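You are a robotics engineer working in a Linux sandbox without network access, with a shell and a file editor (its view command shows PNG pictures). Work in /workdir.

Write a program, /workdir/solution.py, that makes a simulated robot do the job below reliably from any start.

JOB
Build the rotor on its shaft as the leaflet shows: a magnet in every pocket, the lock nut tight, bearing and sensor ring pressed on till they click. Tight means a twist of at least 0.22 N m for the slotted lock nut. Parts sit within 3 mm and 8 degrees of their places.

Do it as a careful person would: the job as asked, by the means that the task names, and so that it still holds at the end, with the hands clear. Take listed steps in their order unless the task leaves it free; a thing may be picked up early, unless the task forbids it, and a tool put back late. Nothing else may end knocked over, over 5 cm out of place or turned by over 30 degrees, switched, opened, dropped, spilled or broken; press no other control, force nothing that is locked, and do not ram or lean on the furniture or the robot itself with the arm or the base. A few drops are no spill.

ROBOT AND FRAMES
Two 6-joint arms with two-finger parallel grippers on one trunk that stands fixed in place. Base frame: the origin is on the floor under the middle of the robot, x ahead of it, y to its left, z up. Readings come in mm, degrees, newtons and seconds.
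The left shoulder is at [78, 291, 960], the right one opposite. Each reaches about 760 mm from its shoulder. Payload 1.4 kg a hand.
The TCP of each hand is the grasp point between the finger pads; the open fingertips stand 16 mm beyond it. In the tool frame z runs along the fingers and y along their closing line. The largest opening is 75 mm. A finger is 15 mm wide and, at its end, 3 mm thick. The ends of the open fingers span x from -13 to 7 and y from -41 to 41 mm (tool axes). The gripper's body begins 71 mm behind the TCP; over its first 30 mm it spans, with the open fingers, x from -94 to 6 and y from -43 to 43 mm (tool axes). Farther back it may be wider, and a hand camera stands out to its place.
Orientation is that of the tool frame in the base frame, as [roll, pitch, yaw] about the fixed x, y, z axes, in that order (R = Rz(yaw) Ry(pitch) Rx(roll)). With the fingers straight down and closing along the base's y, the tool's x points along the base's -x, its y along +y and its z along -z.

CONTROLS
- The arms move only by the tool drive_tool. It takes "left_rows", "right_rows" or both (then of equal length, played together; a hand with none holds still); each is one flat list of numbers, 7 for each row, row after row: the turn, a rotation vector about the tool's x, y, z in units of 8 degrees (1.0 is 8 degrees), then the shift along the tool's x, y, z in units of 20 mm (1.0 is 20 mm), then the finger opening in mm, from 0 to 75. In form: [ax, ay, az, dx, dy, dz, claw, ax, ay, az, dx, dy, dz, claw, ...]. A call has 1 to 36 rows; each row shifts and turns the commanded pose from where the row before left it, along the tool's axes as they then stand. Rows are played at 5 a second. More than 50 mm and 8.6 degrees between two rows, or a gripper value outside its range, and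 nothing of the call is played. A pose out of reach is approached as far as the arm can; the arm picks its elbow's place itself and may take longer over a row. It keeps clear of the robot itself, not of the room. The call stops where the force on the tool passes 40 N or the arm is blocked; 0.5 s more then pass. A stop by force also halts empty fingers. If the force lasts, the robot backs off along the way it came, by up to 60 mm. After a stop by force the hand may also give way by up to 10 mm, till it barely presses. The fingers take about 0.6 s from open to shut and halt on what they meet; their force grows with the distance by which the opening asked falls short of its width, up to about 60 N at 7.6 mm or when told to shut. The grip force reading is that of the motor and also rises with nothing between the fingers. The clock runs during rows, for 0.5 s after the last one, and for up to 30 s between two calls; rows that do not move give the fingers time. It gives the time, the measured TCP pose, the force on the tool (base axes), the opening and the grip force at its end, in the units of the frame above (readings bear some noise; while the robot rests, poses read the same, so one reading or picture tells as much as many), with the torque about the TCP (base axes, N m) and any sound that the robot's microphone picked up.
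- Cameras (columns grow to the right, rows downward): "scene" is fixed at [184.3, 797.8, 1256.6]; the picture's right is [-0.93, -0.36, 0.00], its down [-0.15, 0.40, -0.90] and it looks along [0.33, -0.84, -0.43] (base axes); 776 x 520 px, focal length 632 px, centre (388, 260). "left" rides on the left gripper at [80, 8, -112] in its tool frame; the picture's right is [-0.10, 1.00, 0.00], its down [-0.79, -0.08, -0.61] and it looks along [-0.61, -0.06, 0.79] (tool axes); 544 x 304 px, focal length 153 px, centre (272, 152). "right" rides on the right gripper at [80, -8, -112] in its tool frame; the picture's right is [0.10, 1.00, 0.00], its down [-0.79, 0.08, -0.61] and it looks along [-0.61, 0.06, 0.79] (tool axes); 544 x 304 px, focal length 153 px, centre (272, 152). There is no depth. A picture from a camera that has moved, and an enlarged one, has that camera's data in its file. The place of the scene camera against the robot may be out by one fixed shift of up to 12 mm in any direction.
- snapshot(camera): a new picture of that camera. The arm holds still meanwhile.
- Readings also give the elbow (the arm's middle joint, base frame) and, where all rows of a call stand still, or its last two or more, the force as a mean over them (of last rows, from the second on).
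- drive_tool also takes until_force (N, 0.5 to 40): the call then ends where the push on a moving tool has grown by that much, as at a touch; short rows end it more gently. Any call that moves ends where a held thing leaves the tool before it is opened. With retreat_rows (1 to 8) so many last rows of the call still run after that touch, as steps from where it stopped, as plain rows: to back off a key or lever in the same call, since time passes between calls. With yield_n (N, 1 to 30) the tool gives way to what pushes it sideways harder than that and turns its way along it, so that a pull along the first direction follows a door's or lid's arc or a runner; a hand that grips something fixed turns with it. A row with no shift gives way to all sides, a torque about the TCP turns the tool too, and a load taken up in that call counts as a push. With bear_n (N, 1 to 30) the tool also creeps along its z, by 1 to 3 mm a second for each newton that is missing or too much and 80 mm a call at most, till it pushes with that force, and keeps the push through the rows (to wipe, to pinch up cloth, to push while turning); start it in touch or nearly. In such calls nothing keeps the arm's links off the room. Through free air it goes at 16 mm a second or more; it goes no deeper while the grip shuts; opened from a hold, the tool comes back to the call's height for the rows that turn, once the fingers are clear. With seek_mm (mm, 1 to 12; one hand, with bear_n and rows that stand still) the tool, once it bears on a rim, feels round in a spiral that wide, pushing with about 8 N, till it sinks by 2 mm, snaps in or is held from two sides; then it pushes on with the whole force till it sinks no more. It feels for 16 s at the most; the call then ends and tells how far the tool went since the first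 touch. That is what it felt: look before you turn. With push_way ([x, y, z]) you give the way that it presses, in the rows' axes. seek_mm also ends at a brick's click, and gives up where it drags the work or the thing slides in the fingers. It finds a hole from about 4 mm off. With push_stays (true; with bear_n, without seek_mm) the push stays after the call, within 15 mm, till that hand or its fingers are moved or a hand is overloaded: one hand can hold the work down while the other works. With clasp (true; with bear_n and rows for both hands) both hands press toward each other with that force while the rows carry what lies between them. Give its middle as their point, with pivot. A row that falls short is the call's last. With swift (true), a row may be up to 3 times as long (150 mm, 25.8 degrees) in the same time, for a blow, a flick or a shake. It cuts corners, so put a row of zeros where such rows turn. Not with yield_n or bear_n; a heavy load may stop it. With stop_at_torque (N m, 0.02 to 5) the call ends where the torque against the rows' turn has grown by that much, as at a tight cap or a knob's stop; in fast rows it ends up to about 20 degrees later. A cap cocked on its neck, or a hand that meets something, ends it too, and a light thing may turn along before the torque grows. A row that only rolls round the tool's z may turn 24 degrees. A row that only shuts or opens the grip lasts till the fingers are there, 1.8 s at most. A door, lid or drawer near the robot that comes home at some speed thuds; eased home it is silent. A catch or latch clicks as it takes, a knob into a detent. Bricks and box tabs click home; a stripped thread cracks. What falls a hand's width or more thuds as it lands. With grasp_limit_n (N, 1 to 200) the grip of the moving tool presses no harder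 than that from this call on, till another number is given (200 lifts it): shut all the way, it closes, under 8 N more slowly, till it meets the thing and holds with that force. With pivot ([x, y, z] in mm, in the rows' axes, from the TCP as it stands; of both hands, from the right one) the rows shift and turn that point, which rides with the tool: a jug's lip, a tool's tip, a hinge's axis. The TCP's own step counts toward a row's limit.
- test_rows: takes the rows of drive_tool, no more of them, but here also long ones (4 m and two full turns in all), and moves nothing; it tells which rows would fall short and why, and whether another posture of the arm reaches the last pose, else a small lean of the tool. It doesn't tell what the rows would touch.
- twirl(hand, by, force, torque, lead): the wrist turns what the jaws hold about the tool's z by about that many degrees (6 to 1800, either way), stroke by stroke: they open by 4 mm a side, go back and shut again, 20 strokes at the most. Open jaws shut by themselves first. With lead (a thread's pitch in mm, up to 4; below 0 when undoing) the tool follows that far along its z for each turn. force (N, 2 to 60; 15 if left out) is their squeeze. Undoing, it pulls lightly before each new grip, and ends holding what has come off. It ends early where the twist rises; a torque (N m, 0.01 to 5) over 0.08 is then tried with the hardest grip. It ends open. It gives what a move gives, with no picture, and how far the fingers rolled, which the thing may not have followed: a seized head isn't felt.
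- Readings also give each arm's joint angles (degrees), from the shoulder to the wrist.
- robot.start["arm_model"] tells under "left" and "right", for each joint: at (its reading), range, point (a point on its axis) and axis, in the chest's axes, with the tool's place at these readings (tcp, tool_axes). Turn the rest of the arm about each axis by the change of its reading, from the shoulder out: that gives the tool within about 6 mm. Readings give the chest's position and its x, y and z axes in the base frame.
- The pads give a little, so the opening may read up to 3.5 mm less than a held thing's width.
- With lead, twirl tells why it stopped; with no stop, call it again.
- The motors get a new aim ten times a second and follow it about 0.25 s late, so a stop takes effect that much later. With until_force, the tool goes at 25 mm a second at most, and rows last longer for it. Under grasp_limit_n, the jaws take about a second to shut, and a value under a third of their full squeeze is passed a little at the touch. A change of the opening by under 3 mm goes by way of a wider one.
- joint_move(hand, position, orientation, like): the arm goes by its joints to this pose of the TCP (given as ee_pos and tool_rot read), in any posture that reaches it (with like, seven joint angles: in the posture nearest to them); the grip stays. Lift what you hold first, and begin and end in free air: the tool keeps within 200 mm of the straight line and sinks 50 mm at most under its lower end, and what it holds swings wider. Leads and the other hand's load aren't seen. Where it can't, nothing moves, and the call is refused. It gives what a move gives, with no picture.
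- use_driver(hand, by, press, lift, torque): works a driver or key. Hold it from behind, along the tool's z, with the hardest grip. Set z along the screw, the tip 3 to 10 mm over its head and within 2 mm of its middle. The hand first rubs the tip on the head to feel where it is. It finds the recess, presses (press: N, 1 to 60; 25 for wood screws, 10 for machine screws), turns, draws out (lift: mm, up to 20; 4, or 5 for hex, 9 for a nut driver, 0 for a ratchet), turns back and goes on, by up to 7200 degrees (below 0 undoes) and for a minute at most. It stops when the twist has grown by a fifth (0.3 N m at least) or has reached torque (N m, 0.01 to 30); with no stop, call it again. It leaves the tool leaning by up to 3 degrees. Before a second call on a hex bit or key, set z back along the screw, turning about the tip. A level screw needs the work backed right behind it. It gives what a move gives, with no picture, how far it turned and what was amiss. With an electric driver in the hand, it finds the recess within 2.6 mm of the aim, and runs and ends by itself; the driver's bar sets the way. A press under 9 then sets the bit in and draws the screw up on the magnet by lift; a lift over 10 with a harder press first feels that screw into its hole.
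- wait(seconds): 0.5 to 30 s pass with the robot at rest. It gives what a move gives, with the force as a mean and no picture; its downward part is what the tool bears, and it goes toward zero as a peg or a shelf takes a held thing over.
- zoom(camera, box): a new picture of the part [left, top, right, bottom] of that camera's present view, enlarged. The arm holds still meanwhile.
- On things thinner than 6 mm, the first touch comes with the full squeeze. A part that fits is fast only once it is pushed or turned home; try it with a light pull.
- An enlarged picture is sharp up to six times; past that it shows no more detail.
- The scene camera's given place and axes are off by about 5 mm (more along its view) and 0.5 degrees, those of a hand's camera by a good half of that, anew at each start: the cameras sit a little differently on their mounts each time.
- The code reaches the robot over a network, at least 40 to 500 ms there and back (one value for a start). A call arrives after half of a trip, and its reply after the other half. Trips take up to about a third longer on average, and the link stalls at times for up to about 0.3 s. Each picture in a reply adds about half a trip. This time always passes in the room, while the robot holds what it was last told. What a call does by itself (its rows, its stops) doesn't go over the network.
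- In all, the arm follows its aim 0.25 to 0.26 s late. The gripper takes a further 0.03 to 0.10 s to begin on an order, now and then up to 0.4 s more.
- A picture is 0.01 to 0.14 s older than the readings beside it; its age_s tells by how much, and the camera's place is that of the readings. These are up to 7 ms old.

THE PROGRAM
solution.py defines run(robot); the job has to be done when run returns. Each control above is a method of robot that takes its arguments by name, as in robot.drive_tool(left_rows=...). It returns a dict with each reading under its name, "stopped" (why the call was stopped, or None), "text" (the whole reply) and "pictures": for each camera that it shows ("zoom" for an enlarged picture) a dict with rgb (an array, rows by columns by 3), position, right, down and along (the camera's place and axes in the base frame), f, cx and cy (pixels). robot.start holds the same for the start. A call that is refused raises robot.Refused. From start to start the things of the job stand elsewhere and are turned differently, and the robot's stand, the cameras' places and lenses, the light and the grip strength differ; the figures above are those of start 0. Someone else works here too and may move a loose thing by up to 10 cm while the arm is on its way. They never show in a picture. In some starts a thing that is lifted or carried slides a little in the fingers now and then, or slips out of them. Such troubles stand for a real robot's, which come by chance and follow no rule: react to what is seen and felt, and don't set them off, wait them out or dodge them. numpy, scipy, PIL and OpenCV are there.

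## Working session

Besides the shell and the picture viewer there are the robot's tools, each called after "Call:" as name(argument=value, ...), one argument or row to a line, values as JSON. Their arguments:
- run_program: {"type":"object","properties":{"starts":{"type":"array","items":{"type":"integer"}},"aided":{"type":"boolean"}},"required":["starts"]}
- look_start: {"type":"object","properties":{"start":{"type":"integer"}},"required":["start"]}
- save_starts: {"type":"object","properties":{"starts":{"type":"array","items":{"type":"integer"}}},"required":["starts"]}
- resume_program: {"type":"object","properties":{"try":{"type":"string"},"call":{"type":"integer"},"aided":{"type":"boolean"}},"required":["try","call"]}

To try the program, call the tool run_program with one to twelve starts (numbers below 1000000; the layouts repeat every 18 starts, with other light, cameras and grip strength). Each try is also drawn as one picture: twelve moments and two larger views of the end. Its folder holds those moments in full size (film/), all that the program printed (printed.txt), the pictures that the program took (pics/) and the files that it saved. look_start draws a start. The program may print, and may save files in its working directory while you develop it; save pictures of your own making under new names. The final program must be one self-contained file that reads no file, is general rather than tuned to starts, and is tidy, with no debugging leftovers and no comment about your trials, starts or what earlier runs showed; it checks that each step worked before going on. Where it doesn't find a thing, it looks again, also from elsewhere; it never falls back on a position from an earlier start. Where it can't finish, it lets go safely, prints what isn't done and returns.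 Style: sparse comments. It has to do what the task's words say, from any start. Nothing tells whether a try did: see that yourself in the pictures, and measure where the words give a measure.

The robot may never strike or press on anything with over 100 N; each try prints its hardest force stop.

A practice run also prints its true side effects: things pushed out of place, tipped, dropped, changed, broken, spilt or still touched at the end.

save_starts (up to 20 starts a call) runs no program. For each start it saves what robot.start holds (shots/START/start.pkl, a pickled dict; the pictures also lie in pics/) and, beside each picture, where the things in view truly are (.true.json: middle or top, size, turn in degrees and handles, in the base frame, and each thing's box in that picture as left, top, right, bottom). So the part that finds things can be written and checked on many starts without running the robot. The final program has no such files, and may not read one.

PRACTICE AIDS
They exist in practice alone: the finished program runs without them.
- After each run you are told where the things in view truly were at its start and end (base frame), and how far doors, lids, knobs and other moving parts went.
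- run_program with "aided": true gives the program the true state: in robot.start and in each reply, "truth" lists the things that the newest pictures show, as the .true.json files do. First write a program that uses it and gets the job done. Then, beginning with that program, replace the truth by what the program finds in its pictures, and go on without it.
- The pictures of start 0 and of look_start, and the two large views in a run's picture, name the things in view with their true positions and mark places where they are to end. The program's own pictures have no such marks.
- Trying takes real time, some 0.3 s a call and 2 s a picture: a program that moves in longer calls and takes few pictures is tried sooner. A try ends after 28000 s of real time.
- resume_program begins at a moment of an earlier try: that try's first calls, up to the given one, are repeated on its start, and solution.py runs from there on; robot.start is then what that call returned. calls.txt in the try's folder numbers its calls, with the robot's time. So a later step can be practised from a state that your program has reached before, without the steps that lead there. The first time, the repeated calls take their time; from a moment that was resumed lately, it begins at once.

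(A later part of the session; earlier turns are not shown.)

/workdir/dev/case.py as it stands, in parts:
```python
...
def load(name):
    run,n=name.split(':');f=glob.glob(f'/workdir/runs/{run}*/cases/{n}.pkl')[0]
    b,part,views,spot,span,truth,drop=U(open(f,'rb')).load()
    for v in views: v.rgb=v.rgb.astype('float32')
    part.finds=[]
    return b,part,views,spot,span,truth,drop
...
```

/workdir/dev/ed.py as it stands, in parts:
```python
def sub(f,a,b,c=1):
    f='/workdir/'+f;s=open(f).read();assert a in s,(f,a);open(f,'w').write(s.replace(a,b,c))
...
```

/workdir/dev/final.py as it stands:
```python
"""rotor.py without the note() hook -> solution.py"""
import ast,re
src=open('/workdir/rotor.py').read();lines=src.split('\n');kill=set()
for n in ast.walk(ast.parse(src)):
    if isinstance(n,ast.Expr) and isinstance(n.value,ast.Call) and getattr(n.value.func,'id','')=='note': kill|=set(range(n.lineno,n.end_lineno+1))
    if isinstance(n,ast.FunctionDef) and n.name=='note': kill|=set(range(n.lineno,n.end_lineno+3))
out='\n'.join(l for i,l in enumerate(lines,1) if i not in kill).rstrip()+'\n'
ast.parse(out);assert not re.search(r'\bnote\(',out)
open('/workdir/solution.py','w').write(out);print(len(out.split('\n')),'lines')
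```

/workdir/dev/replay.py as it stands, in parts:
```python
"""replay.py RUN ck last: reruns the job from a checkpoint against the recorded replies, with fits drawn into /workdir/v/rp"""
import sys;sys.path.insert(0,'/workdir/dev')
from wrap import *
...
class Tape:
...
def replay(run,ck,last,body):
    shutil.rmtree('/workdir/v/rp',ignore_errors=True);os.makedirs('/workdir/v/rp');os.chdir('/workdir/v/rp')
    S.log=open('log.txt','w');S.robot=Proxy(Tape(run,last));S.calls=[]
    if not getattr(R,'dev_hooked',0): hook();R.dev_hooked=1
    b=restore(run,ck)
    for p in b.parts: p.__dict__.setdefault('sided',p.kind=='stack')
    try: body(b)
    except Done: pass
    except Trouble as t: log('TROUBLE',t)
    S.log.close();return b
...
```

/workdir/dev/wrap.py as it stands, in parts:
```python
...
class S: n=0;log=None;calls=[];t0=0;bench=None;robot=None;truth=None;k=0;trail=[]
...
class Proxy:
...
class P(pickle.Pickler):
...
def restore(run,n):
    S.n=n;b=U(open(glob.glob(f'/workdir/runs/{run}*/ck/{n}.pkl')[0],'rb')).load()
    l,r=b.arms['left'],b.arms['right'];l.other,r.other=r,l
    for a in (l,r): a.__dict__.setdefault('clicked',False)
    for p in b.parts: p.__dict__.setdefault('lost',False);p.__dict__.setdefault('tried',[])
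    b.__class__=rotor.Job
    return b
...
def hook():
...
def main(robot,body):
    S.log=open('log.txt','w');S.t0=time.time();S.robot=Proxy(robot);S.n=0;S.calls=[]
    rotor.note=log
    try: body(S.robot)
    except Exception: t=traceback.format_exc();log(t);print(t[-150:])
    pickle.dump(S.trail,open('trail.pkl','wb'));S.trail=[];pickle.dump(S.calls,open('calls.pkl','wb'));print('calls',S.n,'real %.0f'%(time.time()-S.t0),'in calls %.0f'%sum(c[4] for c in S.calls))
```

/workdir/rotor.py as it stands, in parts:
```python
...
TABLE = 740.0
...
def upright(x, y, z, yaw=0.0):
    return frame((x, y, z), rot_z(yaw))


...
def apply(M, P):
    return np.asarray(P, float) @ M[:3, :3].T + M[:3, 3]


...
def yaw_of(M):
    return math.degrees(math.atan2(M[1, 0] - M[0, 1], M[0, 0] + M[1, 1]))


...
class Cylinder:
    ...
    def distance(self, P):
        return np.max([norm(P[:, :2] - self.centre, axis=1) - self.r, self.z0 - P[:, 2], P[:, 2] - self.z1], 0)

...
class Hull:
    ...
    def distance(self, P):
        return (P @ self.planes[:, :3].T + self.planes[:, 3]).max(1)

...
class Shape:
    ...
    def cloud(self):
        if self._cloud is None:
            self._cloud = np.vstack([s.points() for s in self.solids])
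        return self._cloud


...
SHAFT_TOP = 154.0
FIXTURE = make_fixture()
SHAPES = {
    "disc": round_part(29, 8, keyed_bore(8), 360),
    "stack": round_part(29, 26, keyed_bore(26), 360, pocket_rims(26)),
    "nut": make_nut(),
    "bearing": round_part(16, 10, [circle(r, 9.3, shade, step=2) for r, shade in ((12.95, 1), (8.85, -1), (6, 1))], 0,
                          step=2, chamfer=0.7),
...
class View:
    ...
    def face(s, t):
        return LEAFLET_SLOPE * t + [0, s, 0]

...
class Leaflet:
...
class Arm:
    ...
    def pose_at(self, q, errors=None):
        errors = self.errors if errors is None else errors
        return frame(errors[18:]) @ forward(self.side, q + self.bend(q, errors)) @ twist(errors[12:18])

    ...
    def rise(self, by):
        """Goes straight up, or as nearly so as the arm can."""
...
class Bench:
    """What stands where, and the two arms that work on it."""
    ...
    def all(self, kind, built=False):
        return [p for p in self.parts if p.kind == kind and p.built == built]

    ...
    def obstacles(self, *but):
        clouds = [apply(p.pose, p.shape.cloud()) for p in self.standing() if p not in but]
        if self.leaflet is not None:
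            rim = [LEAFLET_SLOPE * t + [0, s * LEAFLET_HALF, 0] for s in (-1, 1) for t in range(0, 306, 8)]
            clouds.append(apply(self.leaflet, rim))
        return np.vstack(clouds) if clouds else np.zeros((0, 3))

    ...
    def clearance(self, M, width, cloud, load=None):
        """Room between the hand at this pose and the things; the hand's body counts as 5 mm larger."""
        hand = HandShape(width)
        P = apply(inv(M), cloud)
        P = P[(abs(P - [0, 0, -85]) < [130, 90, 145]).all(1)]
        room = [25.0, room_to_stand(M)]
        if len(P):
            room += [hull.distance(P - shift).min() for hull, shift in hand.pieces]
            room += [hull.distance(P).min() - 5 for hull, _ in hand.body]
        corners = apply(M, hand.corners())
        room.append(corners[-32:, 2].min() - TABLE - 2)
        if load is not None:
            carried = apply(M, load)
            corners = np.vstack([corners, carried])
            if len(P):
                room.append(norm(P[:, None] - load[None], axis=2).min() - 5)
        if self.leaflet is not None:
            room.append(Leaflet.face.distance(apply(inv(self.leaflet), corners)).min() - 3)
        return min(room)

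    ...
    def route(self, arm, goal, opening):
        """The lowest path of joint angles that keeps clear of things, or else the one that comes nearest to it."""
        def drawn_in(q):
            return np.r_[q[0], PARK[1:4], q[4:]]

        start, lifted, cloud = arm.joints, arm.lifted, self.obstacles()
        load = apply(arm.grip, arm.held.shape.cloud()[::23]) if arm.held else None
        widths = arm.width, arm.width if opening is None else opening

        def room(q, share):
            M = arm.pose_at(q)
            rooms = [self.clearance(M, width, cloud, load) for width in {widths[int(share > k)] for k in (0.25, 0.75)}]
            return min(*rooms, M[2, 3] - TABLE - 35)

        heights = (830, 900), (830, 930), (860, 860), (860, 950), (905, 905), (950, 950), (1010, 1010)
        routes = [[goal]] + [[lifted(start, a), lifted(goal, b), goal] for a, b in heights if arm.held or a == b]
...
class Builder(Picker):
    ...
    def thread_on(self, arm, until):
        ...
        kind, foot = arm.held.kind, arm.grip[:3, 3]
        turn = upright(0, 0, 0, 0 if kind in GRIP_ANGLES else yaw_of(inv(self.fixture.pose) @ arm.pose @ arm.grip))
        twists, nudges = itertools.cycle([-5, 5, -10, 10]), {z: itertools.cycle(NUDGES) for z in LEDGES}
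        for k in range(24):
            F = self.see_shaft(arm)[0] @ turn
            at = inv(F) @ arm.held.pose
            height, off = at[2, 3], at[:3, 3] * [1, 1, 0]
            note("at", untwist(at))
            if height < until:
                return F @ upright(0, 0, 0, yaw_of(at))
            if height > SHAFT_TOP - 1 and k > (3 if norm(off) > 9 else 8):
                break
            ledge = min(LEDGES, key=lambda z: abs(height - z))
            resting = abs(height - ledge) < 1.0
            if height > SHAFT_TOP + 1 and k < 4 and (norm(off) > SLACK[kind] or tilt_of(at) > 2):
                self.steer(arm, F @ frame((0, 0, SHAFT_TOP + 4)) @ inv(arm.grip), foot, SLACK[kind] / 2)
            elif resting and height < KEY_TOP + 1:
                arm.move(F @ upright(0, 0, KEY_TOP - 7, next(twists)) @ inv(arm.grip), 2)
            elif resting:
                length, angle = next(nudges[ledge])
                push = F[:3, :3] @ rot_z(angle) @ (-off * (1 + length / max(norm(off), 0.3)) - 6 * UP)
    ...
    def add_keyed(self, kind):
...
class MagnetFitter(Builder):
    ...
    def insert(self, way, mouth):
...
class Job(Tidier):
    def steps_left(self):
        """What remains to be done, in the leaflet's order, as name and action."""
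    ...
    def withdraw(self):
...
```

```bash
cd /workdir; grep -n "clearance(" src/*.py | cut -c1-190; sed -n '/def steer/,/^$/p' src/*.py; sed -n '/def free_hands/,/^$/p' src/*.py;  sed -n '/^class Shape/,/^def /p' src/b_shapes.py | head -60; grep -n "def distance" -A8 src/b_shapes.py; python3 - <<'E'
import rotor as R
for k,s in R.SHAPES.items(): print(k,len(s.cloud()),len(s.cloud()[::23]),[type(x).__name__ for x in s.solids])
c=R.FIXTURE.cloud(); print(len(c), sorted(set(c[:,2].round()))[-12:], c[c[:,2]>150].round(1)[:12].tolist())
E
```

```text
src/f_job.py:302:    def clearance(self, M, width, cloud, load=None):
src/f_job.py:352:            rooms = [self.clearance(M, width, cloud, load) for width in {widths[int(share > k)] for k in (0.25, 0.75)}]
src/g_pick.py:87:        room = min(self.clearance(raised(M, dz), width, cloud) for dz in (0, 12, 30))
src/j_nut.py:23:            if min(map(margin, qs)) > 4 and min(q[2] for q in qs) > 47 and self.clearance(M, 44, cloud) > 3:
src/k_fallen.py:146:            if margin(arm.solve(M)) > 3 and self.clearance(M, 75, cloud) > 14:
src/k_fallen.py:372:                if self.strain(arm, tool, heading, 30) < math.inf and self.clearance(tool, 0, cloud) > 0.5:
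src/k_fallen.py:386:                if cost < math.inf and all(self.clearance(between(first, last, t), 0, cloud) > 0.3 for t in (1, 0.75, 0.5, 0.25)):
    def steer(self, arm, goal, point, within):
        """Brings the tool to the goal, judged at a point in the tool's axes, mostly with the wrist alone."""
        for _ in range(4):
            miss = apply(goal, point) - apply(arm.pose, point)
            turn = rotvec(goal[:3, :3] @ arm.pose[:3, :3].T)
            if norm(miss[:2]) < within and abs(miss[2]) < max(within, 0.8) and norm(turn) < 2:
                return
            if norm(miss[:2]) > 4 or abs(miss[2]) > 4 or norm(turn) > 2:
                arm.move(goal, 8)
            else:
                arm.trim(point, miss, turn[2])

    def free_hands(self):
        for arm in self.arms.values():
            if not self.parked(arm):
                if not arm.held and arm.width > 0.8:
                    arm.send([arm.rest()] * 3, [min(75.0, max(arm.width + 14, 27))] * 3)
                arm.rise(self.headroom((arm.pose @ arm.grip if arm.held else arm.pose)[:3, 3]))
            if arm.held:
                self.put_aside(arm)

class Shape:
    def __init__(self, edges, solids, round_solids=(), symmetry=0):
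        self.fixed, self.solids, self.round_solids = np.vstack(edges), list(solids), list(round_solids)
        self.symmetry = symmetry
        self._cloud = None

    def edges(self, eye):
        E = np.vstack([self.fixed] + [c.sides(eye) for c in self.round_solids])
        return E[~self.hides(eye, E[:, :3], -0.12)]

    def hides(self, eye, P, grow):
        hidden = np.zeros(len(P), bool)
        for solid in self.solids:
            hidden |= solid.hides(eye, P, grow)
        return hidden

    def cloud(self):
        if self._cloud is None:
            self._cloud = np.vstack([s.points() for s in self.solids])
        return self._cloud


def turned_over(height):
48:    def distance(self, P):
49-        return np.max([norm(P[:, :2] - self.centre, axis=1) - self.r, self.z0 - P[:, 2], P[:, 2] - self.z1], 0)
50-
51-    def hides(self, eye, P, grow):
52-        d, o = P - eye, eye[:2] - self.centre
53-        a, b = (d[:, :2] ** 2).sum(1) + 1e-9, d[:, :2] @ o
54-        disc = b * b - a * (o @ o - (self.r + grow) ** 2)
55-        root = np.sqrt(np.maximum(disc, 0))
56-        dz = np.where(abs(d[:, 2]) < 1e-9, 1e-9, d[:, 2])
--
75:    def distance(self, P):
76-        return (P @ self.planes[:, :3].T + self.planes[:, 3]).max(1)
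77-
78-    def hides(self, eye, P, grow):
79-        start = self.planes[:, :3] @ eye + self.planes[:, 3] - grow
80-        rate = (P - eye) @ self.planes[:, :3].T
81-        rate[abs(rate) < 1e-9] = 1e-9
82-        t = -start / rate
83-        return np.where(rate < 0, t, 0).max(1).clip(0) < np.where(rate > 0, t, 1).min(1).clip(max=1)
disc 212 10 ['Cylinder']
stack 392 18 ['Cylinder']
nut 91 4 ['Cylinder']
bearing 98 5 ['Cylinder']
ring 103 5 ['Cylinder']
magnet 140 7 ['Box']
tray 912 40 ['Box']
1815 [np.float64(110.0), np.float64(112.0), np.float64(113.0), np.float64(116.0), np.float64(121.0), np.float64(126.0), np.float64(131.0), np.float64(136.0), np.float64(142.0), np.float64(146.0), np.float64(150.0), np.float64(154.0)] [[4.3, 0.8, 154.0], [3.6, 2.4, 154.0], [2.4, 3.6, 154.0], [0.8, 4.3, 154.0], [-0.8, 4.3, 154.0], [-2.4, 3.6, 154.0], [-3.6, 2.4, 154.0], [-4.3, 0.8, 154.0], [-4.3, -0.8, 154.0], [-3.6, -2.4, 154.0], [-2.4, -3.6, 154.0], [-0.8, -4.3, 154.0]]
```

```bash
cd /workdir; cp -r src v/src_061; cp rotor.py v/rotor_061.py; python3 - <<'E'
import sys; sys.path.insert(0,'dev')
from ed import sub
sub('src/f_job.py','''    def clearance(self, M, width, cloud, load=None):
        """Room between the hand at this pose and the things; the hand's body counts as 5 mm larger."""''',
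'''    def clearance(self, M, width, cloud, load=None, grip=None):
        """Room between the hand at this pose and the things; the hand's body and its load count as 5 mm larger."""''')
sub('src/f_job.py','''        if load is not None:
            carried = apply(M, load)
            corners = np.vstack([corners, carried])
            if len(P):
                room.append(norm(P[:, None] - load[None], axis=2).min() - 5)
''','''        if load:
            corners = np.vstack([corners, apply(M @ grip, load.shape.cloud()[::7])])
            if len(P):
                room += [solid.distance(apply(inv(grip), P)).min() - 5 for solid in load.shape.solids]
''')
sub('src/f_job.py','''        load = apply(arm.grip, arm.held.shape.cloud()[::23]) if arm.held else None
''','')
sub('src/f_job.py','''            M = arm.pose_at(q)
            rooms = [self.clearance(M, width, cloud, load) for width in {widths[int(share > k)] for k in (0.25, 0.75)}]
            return min(*rooms, M[2, 3] - TABLE - 35)
''','''            M, now = arm.pose_at(q), {widths[int(share > k)] for k in (0.25, 0.75)}
            return min(M[2, 3] - TABLE - 35, *(self.clearance(M, width, cloud, arm.held, arm.grip) for width in now))
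''')
sub('src/h_build.py','''            if height < until:
                return F @ upright(0, 0, 0, yaw_of(at))
            if height > SHAFT_TOP - 1 and k > (3 if norm(off) > 9 else 8):
                break
''','''            if norm(off) > 12 and height < SHAFT_TOP + 3:  # beside the shaft, not on it
                arm.rise(SHAFT_TOP + 14 - height)
                continue
            if height < until:
                return F @ upright(0, 0, 0, yaw_of(at))
            if height > SHAFT_TOP - 1 and k > (3 if norm(off) > 9 else 8):
                break
''')
E
sh dev/build.sh
cat > dev/routes.py <<'E'
"""routes.py RUN: old against new routes of every carry, replayed from the record"""
import sys;sys.path.insert(0,'/workdir/dev')
from replay import *
import time
run=sys.argv[1]
new_clear=R.Job.clearance; new_route=R.Job.route
def old_clear(self,M,width,cloud,load=None,grip=None):
    r=new_clear(self,M,width,cloud)
    if load:
        L=apply(grip,load.shape.cloud()[::23]); P=apply(inv(M),cloud); P=P[(abs(P-[0,0,-85])<[130,90,145]).all(1)]
        if len(P): r=min(r,norm(P[:,None]-L[None],axis=2).min()-5)
        if self.leaflet is not None: r=min(r,Leaflet.face.distance(apply(inv(self.leaflet)@M,L)).min()-3)
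    return r
def gap(self,arm,path):
    c=self.obstacles(); g=[arm.held.shape.solids[0].distance(apply(inv(arm.pose_at(q)@arm.grip),c)).min() for q in [arm.joints]+list(path)]
    z=[arm.pose_at(q)[2,3] for q in path]
    return '%5.1f (ends %4.1f %4.1f) n%3d z%4d'%(min(g),g[0],g[-1],len(path),max(z))
def route(self,arm,goal,opening):
    if not arm.held: return new_route(self,arm,goal,opening)
    t=time.time(); b=new_route(self,arm,goal,opening); t=time.time()-t
    R.Job.clearance=old_clear; a=new_route(self,arm,goal,opening); R.Job.clearance=new_clear
    same=len(a)==len(b) and np.allclose(a,b)
    print(run[-3:],S.n,'%-7s'%arm.held.kind,'old',gap(self,arm,a),'' if same else '| new '+gap(self,arm,b),'t%.1f'%t,flush=True)
    return a
R.Job.route=route
cks=sorted(int(os.path.basename(f).split('.')[0]) for f in glob.glob(f'/workdir/runs/{run}/ck/*'))
S.log=open(os.devnull,'w'); os.makedirs(f'/tmp/rp{run}',exist_ok=True); os.chdir(f'/tmp/rp{run}')
for ck,last in zip(cks,cks[1:]+[2000]):
    S.robot=Proxy(Tape(run,min(last,ck+int(sys.argv[2]))));S.calls=[]
    if not getattr(R,'dev_hooked',0): hook();R.dev_hooked=1
    b=restore(run,ck)
    try:
        name,action=b.steps_left()[0]
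        if 'tighten' not in name: action()
    except Done: pass
    except Exception as t: print('  ..',ck,repr(t)[:80])
E
ls runs/059_start215/ck | head -30 | tr '\n' ' '; (timeout 400 python3 dev/routes.py 059_start215 16 > v/r215.txt 2>&1 &  timeout 400 python3 dev/routes.py 059_start212 16 > v/r212.txt 2>&1; wait); cat v/r215.txt v/r212.txt | cut -c1-130
```

```text
113.pkl 116.pkl 139.pkl 163.pkl 238.pkl 260.pkl 288.pkl 309.pkl 328.pkl 355.pkl 376.pkl 400.pkl 446.pkl 470.pkl 496.pkl 518.pkl 545.pkl 566.pkl 601.pkl 644.pkl 665.pkl 791.pkl 819.pkl 87.pkl 215 101 disc    old  16.0 (ends 72.4 16.0) n 27 z 948 | new  16.0 (ends 72.4 16.0) n 27 z 949 t0.2
  .. 113 Trouble('a stack is not where it was')
diverged at 118 joint_move drive_tool
215 149 stack   old  -1.6 (ends 97.8 16.0) n 34 z 941 | new  16.0 (ends 97.8 16.0) n 44 z 950 t0.2
diverged at 165 joint_move drive_tool
215 248 stack   old  16.0 (ends 63.5 16.0) n 53 z 962  t0.3
215 271 magnet  old   6.9 (ends 25.0  6.9) n 30 z 898  t0.1
215 298 magnet  old  10.4 (ends 26.7 10.4) n 33 z 879  t0.6
215 317 magnet  old   8.4 (ends 26.1  8.4) n 16 z 879 | new   8.4 (ends 26.1  8.4) n 20 z 898 t0.1
215 339 magnet  old  11.3 (ends 26.5 11.3) n 29 z 878  t0.3
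215 364 magnet  old  11.2 (ends 26.1 11.2) n 41 z 948  t0.8
215 386 magnet  old  10.1 (ends 25.8 10.6) n 20 z 879 | new  10.6 (ends 25.8 10.6) n 26 z 879 t0.2
215 413 stack   old  35.5 (ends 35.5 49.8) n 54 z1006  t0.6
215 458 magnet  old   8.9 (ends 26.0 11.7) n 20 z 905 | new  11.7 (ends 26.0 11.7) n 21 z 928 t0.1
215 480 magnet  old  11.2 (ends 27.0 14.8) n 30 z 947 | new  14.6 (ends 27.0 14.8) n 45 z1005 t0.5
215 505 magnet  old   8.3 (ends 25.9  8.3) n 35 z 947 | new   8.3 (ends 25.9  8.3) n 36 z 904 t0.4
215 532 magnet  old  11.4 (ends 27.3 14.7) n 35 z 904 | new  14.7 (ends 27.3 14.7) n 41 z 904 t0.3
215 554 magnet  old  11.3 (ends 24.8 11.8) n 24 z 906 | new  11.8 (ends 24.8 11.8) n 25 z 929 t0.1
215 575 magnet  old  11.7 (ends 24.2 11.7) n 51 z1007  t0.3
215 611 disc    old  22.9 (ends 63.3 49.8) n 33 z 892 | new  29.1 (ends 63.3 49.8) n 38 z 921 t0.1
215 654 nut     old   7.2 (ends 113.9 12.0) n 52 z 927 | new  12.0 (ends 113.9 12.0) n 57 z 949 t0.2
215 801 bearing old  12.7 (ends 92.7 12.7) n 37 z 949  t0.2
215 833 ring    old  12.0 (ends 110.9 12.0) n 30 z 948  t0.3
212 74 disc    old   1.4 (ends 49.2 16.0) n 32 z 949 | new  16.0 (ends 49.2 16.0) n 51 z1007 t0.3
212 97 stack   old  16.0 (ends 101.0 16.0) n 49 z1008  t0.2
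212 122 magnet  old   6.9 (ends 26.7  6.9) n 36 z 928 | new   6.9 (ends 26.7  6.9) n 49 z 953 t0.4
212 147 magnet  old   5.1 (ends 26.8  5.1) n 47 z 952  t0.4
212 171 magnet  old   9.6 (ends 25.3 11.2) n 49 z1005 | new   7.7 (ends 25.3 11.2) n 27 z 878 t0.6
212 191 magnet  old   7.9 (ends 25.6  8.4) n 21 z 899  t0.1
212 232 magnet  old  10.6 (ends 25.7 10.6) n 32 z 947 | new  10.6 (ends 25.7 10.6) n 46 z1006 t0.4
212 252 magnet  old   9.7 (ends 25.8 11.3) n 19 z 878 | new  11.3 (ends 25.8 11.3) n 25 z 878 t0.2
212 279 stack   old  45.8 (ends 58.7 45.8) n 18 z 806  t0.0
212 321 magnet  old  11.6 (ends 27.9 11.8) n 26 z 948 | new  11.8 (ends 27.9 11.8) n 40 z1007 t0.3
212 346 magnet  old  11.7 (ends 27.6 11.7) n 13 z 906  t0.1
212 367 magnet  old   8.3 (ends 25.7  8.3) n 29 z 929  t0.1
212 394 magnet  old  11.8 (ends 27.0 11.8) n 33 z 948 | new  11.8 (ends 27.0 11.8) n 42 z1007 t0.3
212 417 magnet  old  11.7 (ends 26.4 11.7) n 15 z 905 | new  11.7 (ends 26.4 11.7) n 18 z 905 t0.0
212 447 magnet  old  14.2 (ends 27.5 14.8) n 39 z 948  t0.5
212 473 disc    old  40.4 (ends 74.7 50.9) n 59 z 888  t0.1
diverged at 490 joint_move drive_tool
212 538 disc    old  16.0 (ends 95.8 16.0) n 31 z 949  t0.2
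212 567 nut     old  47.9 (ends 161.6 62.7) n 48 z 890  t0.1
212 723 bearing old  19.9 (ends 63.8 61.7) n 60 z 941 | new  35.3 (ends 63.8 61.7) n 66 z 962 t0.9
212 769 ring    old  24.0 (ends 118.2 60.7) n 42 z 889  t0.1
```

```bash
cd /workdir; ls -d runs/059_* runs/058_* | xargs -n1 basename | grep -v -E "215|212" | timeout 560 xargs -P2 -I{} sh -c 'python3 dev/routes.py {} 16 > v/rt_{}.txt 2>&1'; cat > dev/rsum.py <<'E'
import glob,re,collections
O=collections.defaultdict(list);N=collections.defaultdict(list);T=[]
for f in glob.glob('/workdir/v/rt_*.txt')+['/workdir/v/r215.txt','/workdir/v/r212.txt']:
    for l in open(f):
        m=re.findall(r'(?:old|new) +(-?[\d.]+) \(ends +(-?[\d.]+) +(-?[\d.]+)\) n *(\d+)',l)
        if not m: continue
        k=l.split()[2]; o,n=m[0],m[-1]; T.append(float(l.split('t')[-1]))
        d=lambda x:(float(x[0]),min(float(x[1]),float(x[2])))
        O[k].append(d(o));N[k].append(d(n))
        if d(n)[0]<min(d(n)[1],14)-2 or d(o)[0]<3.5 or d(n)[0]<4.5: print(l.rstrip())
for k in O: print(k,len(O[k]),'old',sorted(x[0] for x in O[k])[:5],'new',sorted(x[0] for x in N[k])[:5])
print(max(T))
E
python3 dev/rsum.py | tail -50; grep -h "\.\. " v/rt_*.txt | cut -d' ' -f5- | sort | uniq -c
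```

```text
201 197 magnet  old   9.2 (ends 25.7 11.2) n 39 z1001 | new   7.9 (ends 25.7 11.2) n 18 z 879 t0.4
206 114 stack   old  -1.8 (ends 24.1 16.0) n 32 z 941 | new  16.0 (ends 24.1 16.0) n 35 z 949 t0.4
202 737 bearing old  -4.1 (ends -4.1 40.9) n 19 z 951  t0.1
203 149 stack   old   2.1 (ends 54.7 16.0) n 33 z 949 | new  16.0 (ends 54.7 16.0) n 52 z1009 t0.4
215 149 stack   old  -1.6 (ends 97.8 16.0) n 34 z 941 | new  16.0 (ends 97.8 16.0) n 44 z 950 t0.2
212 74 disc    old   1.4 (ends 49.2 16.0) n 32 z 949 | new  16.0 (ends 49.2 16.0) n 51 z1007 t0.3
212 171 magnet  old   9.6 (ends 25.3 11.2) n 49 z1005 | new   7.7 (ends 25.3 11.2) n 27 z 878 t0.6
disc 25 old [1.4, 11.1, 12.4, 13.5, 16.0] new [16.0, 16.0, 16.0, 16.0, 16.0]
stack 26 old [-1.8, -1.6, 2.1, 3.5, 11.1] new [16.0, 16.0, 16.0, 16.0, 16.0]
magnet 142 old [5.1, 5.1, 5.1, 5.1, 5.1] new [5.1, 5.1, 5.1, 5.1, 5.1]
nut 10 old [7.2, 12.0, 12.0, 12.0, 12.0] new [12.0, 12.0, 12.0, 12.0, 12.0]
bearing 13 old [-4.1, 12.7, 12.7, 12.7, 12.7] new [-4.1, 12.7, 12.7, 12.7, 12.7]
ring 10 old [12.0, 12.0, 12.0, 12.0, 12.0] new [12.0, 12.0, 12.0, 12.0, 12.0]
0.9
      1 Trouble('a bearing is not where it was')
      1 Trouble('a disc is not where it was')
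```

```bash
cd /workdir; pkill -f routes.py; cat dev/full.py; sed -n '/^def restore/,/^def /p;/^def checkpoint/,/^def /p' dev/wrap.py; grep -n "^def \|^class " dev/wrap.py
```

```text
import sys;sys.path.insert(0,'/workdir/dev')
from wrap import *
from rotor import *
import rotor as R,random
LIMIT=3600;P_LIFT=0.0;P_CARRY=0.0;KINDS=None
class Enough(BaseException): pass
def inject():
    rnd=random.Random(int(abs(S.robot.start['left_ee_pos'][1])*10))
    def drop(arm):
        log('INJECT',arm.held.kind,(arm.pose@arm.grip)[:3,3])
        arm.robot.drive_tool(**{arm.side+'_rows':[0,0,0,0,0,0,min(75,arm.width+5)]*2})
        arm.send([arm.aim]*5)
    rise=Arm.rise;route=Bench.follow_route
    def on(arm): return arm.held and (KINDS is None or arm.held.kind in KINDS) and not getattr(S,'tidying',0)
    def r2(arm,by):
        rise(arm,by)
        if on(arm) and rnd.random()<P_LIFT: drop(arm)
    def f2(b,arm,goal,opening=None):
        if on(arm) and rnd.random()<P_CARRY:
            t=rnd.uniform(.2,1);q=arm.joints*(1-t)+goal*t
            while arm.pose_at(q)[2,3]<915 and t<.99 and norm(arm.pose_at(q)[:2,3]-b.fixture.spot)<150: q[1]-=1
            route(b,arm,q);drop(arm)
        route(b,arm,goal,opening)
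    tidy=Tidier.tidy
    def t2(b):
        S.tidying=1
        try: tidy(b)
        finally: S.tidying=0
    if not hasattr(Arm,'injected'): Arm.rise=r2;Bench.follow_route=f2;Tidier.tidy=t2;Arm.injected=1
def body(robot):
    job=Job(robot);S.bench=job
    if P_LIFT+P_CARRY: inject()
    def nt(*a):
        if a[0] in('STEP','TROUBLE'):
            log(*a,'| real %.0f sim %.0f'%(time.time()-S.t0,max([c[3].get('time_s',-1) for c in S.calls[-9:]])))
            checkpoint(job)
            if a[0]=='TROUBLE':
                S.troubles.append(f'{S.n}:{a[1]}')
                if not isinstance(a[1],(Trouble,Hopeless)): log('CRASH',traceback.format_exc());print('CRASH',repr(a[1])[:80])
            if time.time()-S.t0>LIMIT: raise Enough()
        else: log(*a)
    R.note=nt;S.troubles=[]
    try:
        job.survey();job.build()
    except (Trouble,Hopeless,robot.Refused) as t: print('Stopped:',t);log('STOPPED',t)
    except Enough: print('time');R.note=log
    job.withdraw()
    print([n for n,_ in job.steps_left()][:2],len(S.troubles),'troubles')
def run(robot): main(robot,body)
def checkpoint(b,tag=''):
    os.makedirs('ck',exist_ok=True);P(open(f'ck/{S.n}.pkl','wb')).dump(b);log('CHECKPOINT',tag,'real %.0f'%(time.time()-S.t0))
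def restore(run,n):
def restore(run,n):
    S.n=n;b=U(open(glob.glob(f'/workdir/runs/{run}*/ck/{n}.pkl')[0],'rb')).load()
    l,r=b.arms['left'],b.arms['right'];l.other,r.other=r,l
    for a in (l,r): a.__dict__.setdefault('clicked',False)
    for p in b.parts: p.__dict__.setdefault('lost',False);p.__dict__.setdefault('tried',[])
    b.__class__=rotor.Job
    return b
def draw(view,items,k=2):
7:class S: n=0;log=None;calls=[];t0=0;bench=None;robot=None;truth=None;k=0;trail=[]
8:def log(*a):
10:class Proxy:
27:class P(pickle.Pickler):
31:class U(pickle.Unpickler):
33:def checkpoint(b,tag=''):
35:def restore(run,n):
42:def draw(view,items,k=2):
47:def name_of(shape): return 'fixture' if shape is rotor.FIXTURE else ([k for k,v in rotor.SHAPES.items() if v is shape]+[k for k,v in vars(rotor).items() if v is shape]+[type(shape).__name__])[0]
48:def hook():
63:def main(robot,body):
```

```bash
cd /workdir; sed -n 63,90p dev/wrap.py; cat > dev/beside.py <<'E'
import sys;sys.path.insert(0,'/workdir/dev')
from wrap import *
from rotor import *
import rotor as R
def body(robot):
    job=restore('059_start215',139);S.bench=job;R.note=log
    new=R.Bench.clearance
    def old(self,M,width,cloud,load=None,grip=None):
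        r=new(self,M,width,cloud)
        if load:
            L=apply(grip,load.shape.cloud()[::23]); P=apply(inv(M),cloud); P=P[(abs(P-[0,0,-85])<[130,90,145]).all(1)]
            if len(P): r=min(r,norm(P[:,None]-L[None],axis=2).min()-5)
        return r
    R.Bench.clearance=old
    try: job.add_keyed('stack');print('seated')
    except Trouble as t: print('trouble',t)
    job.withdraw()
def run(robot): main(robot,body)
E
cp dev/beside.py solution.py
```

```text
def main(robot,body):
    S.log=open('log.txt','w');S.t0=time.time();S.robot=Proxy(robot);S.n=0;S.calls=[]
    rotor.note=log
    try: body(S.robot)
    except Exception: t=traceback.format_exc();log(t);print(t[-150:])
    pickle.dump(S.trail,open('trail.pkl','wb'));S.trail=[];pickle.dump(S.calls,open('calls.pkl','wb'));print('calls',S.n,'real %.0f'%(time.time()-S.t0),'in calls %.0f'%sum(c[4] for c in S.calls))
```

Call:
resume_program(
  try="059_start215",
  call=139,
  aided=true,
)

```text
start 215: the program ran to its end; ended at 298 s after 33 calls; force stops 0; side effects: none; picture: runs/062_start215/film.png
truly, at the start (base frame, mm): balance disc middle [655.0, 238.0, 744.0], turned 129.0 degrees; lamination stack middle [640.0, -2.0, 753.0], turned 64.0 degrees; magnet blank middle [494.0, 250.0, 756.0], turned 11.0 degrees; magnet blank middle [504.0, 202.0, 756.0], turned 11.0 degrees; magnet blank middle [513.0, 155.0, 756.0], turned 11.0 degrees; magnet blank middle [542.0, 259.0, 756.0], turned 11.0 degrees; magnet blank middle [551.0, 212.0, 756.0], turned 11.0 degrees; magnet blank middle [560.0, 164.0, 756.0], turned 11.0 degrees; lamination stack middle [405.0, -73.0, 753.0], turned 12.0 degrees; magnet blank middle [471.0, -209.0, 756.0], turned 23.0 degrees;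 magnet blank middle [489.0, -253.0, 756.0], turned 23.0 degrees; magnet blank middle [508.0, -297.0, 756.0], turned 23.0 degrees; magnet blank middle [515.0, -190.0, 756.0], turned 23.0 degrees; magnet blank middle [534.0, -234.0, 756.0], turned 23.0 degrees; magnet blank middle [552.0, -278.0, 756.0], turned 23.0 degrees; balance disc middle [665.0, -131.0, 744.0], turned -101.0 degrees
truly, at the end (base frame, mm): balance disc middle [655.0, 238.0, 744.0], turned 129.0 degrees; lamination stack middle [640.0, -2.0, 753.0], turned 64.0 degrees; magnet blank middle [494.0, 250.0, 756.0], turned 11.0 degrees; magnet blank middle [504.0, 202.0, 756.0], turned 11.0 degrees; magnet blank middle [513.0, 155.0, 756.0], turned 11.0 degrees; magnet blank middle [542.0, 259.0, 756.0], turned 11.0 degrees; magnet blank middle [551.0, 212.0, 756.0], turned 11.0 degrees; magnet blank middle [560.0, 164.0, 756.0], turned 11.0 degrees; lamination stack middle [530.0, -50.0, 812.0], turned -90.0 degrees; magnet blank middle [471.0, -209.0, 756.0], turned 23.0 degrees; magnet blank middle [489.0, -253.0, 756.0], turned 23.0 degrees; magnet blank middle [508.0, -297.0, 756.0], turned 23.0 degrees; magnet blank middle [534.0, -234.0, 756.0], turned 23.0 degrees; magnet blank middle [552.0, -278.0, 756.0], turned 23.0 degrees; balance disc middle [530.0, -50.0, 795.0], turned -90.0 degrees; slotted lock nut middle [325.0, -258.0, 745.0], turned -122.0 degrees
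seated
calls 172 real 39 in calls 33
```

```bash
cd /workdir; python3 dev/final.py; d=$(ls -d runs/062*); echo $d; grep -v "fit " $d/log.txt | cut -c1-150 | tail -32
```

```text
2627 lines
runs/062_start215
[139] PLAN stack 2.8583175584829434 right 30 58.0 126.15436252391845 19.778096121426273 False
[146] width 57.2
[150] at [ 10.36 -28.79 153.01  -6.35  -2.31   0.47]
[152] at [  7.93 -25.37 166.46  -5.81  -2.18   0.35]
[156] at [  0.1    0.78 156.75  -0.32  -0.17   0.4 ]
[158] at [ -0.51   1.8  141.44   0.42   0.43  -0.33]
[160] at [ -1.17  -2.96 134.47  -1.25   0.66  -0.25]
[162] at [ -1.15   2.02 125.3    0.2   -0.37   0.03]
[164] at [ -0.53   0.59 108.87   0.54   0.38  -0.22]
[168] SEAT 59.0 59.004744705127564
```

```bash
cd /workdir; diff v/tidy_061_ok.py solution.py; cp solution.py v/tidy_063.py; grep -n "import\|open(" solution.py | head -14
```

```text
1260,1261c1260,1261
<     def clearance(self, M, width, cloud, load=None):
<         """Room between the hand at this pose and the things; the hand's body counts as 5 mm larger."""
---
>     def clearance(self, M, width, cloud, load=None, grip=None):
>         """Room between the hand at this pose and the things; the hand's body and its load count as 5 mm larger."""
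1271,1273c1271,1272
<         if load is not None:
<             carried = apply(M, load)
<             corners = np.vstack([corners, carried])
---
>         if load:
>             corners = np.vstack([corners, apply(M @ grip, load.shape.cloud()[::7])])
1275c1274
<                 room.append(norm(P[:, None] - load[None], axis=2).min() - 5)
---
>                 room += [solid.distance(apply(inv(grip), P)).min() - 5 for solid in load.shape.solids]
1305d1303
<         load = apply(arm.grip, arm.held.shape.cloud()[::23]) if arm.held else None
1309,1311c1307,1308
<             M = arm.pose_at(q)
<             rooms = [self.clearance(M, width, cloud, load) for width in {widths[int(share > k)] for k in (0.25, 0.75)}]
<             return min(*rooms, M[2, 3] - TABLE - 35)
---
>             M, now = arm.pose_at(q), {widths[int(share > k)] for k in (0.25, 0.75)}
>             return min(M[2, 3] - TABLE - 35, *(self.clearance(M, width, cloud, arm.held, arm.grip) for width in now))
1784a1782,1784
>             if norm(off) > 12 and height < SHAFT_TOP + 3:  # beside the shaft, not on it
>                 arm.rise(SHAFT_TOP + 14 - height)
>                 continue
5:import collections
6:import contextlib
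7:import itertools
8:import math
10:import cv2
11:import numpy as np
12:from numpy.linalg import inv, norm
13:from scipy.optimize import least_squares, linear_sum_assignment
14:from scipy.spatial import ConvexHull, cKDTree
15:from scipy.spatial.transform import Rotation
```

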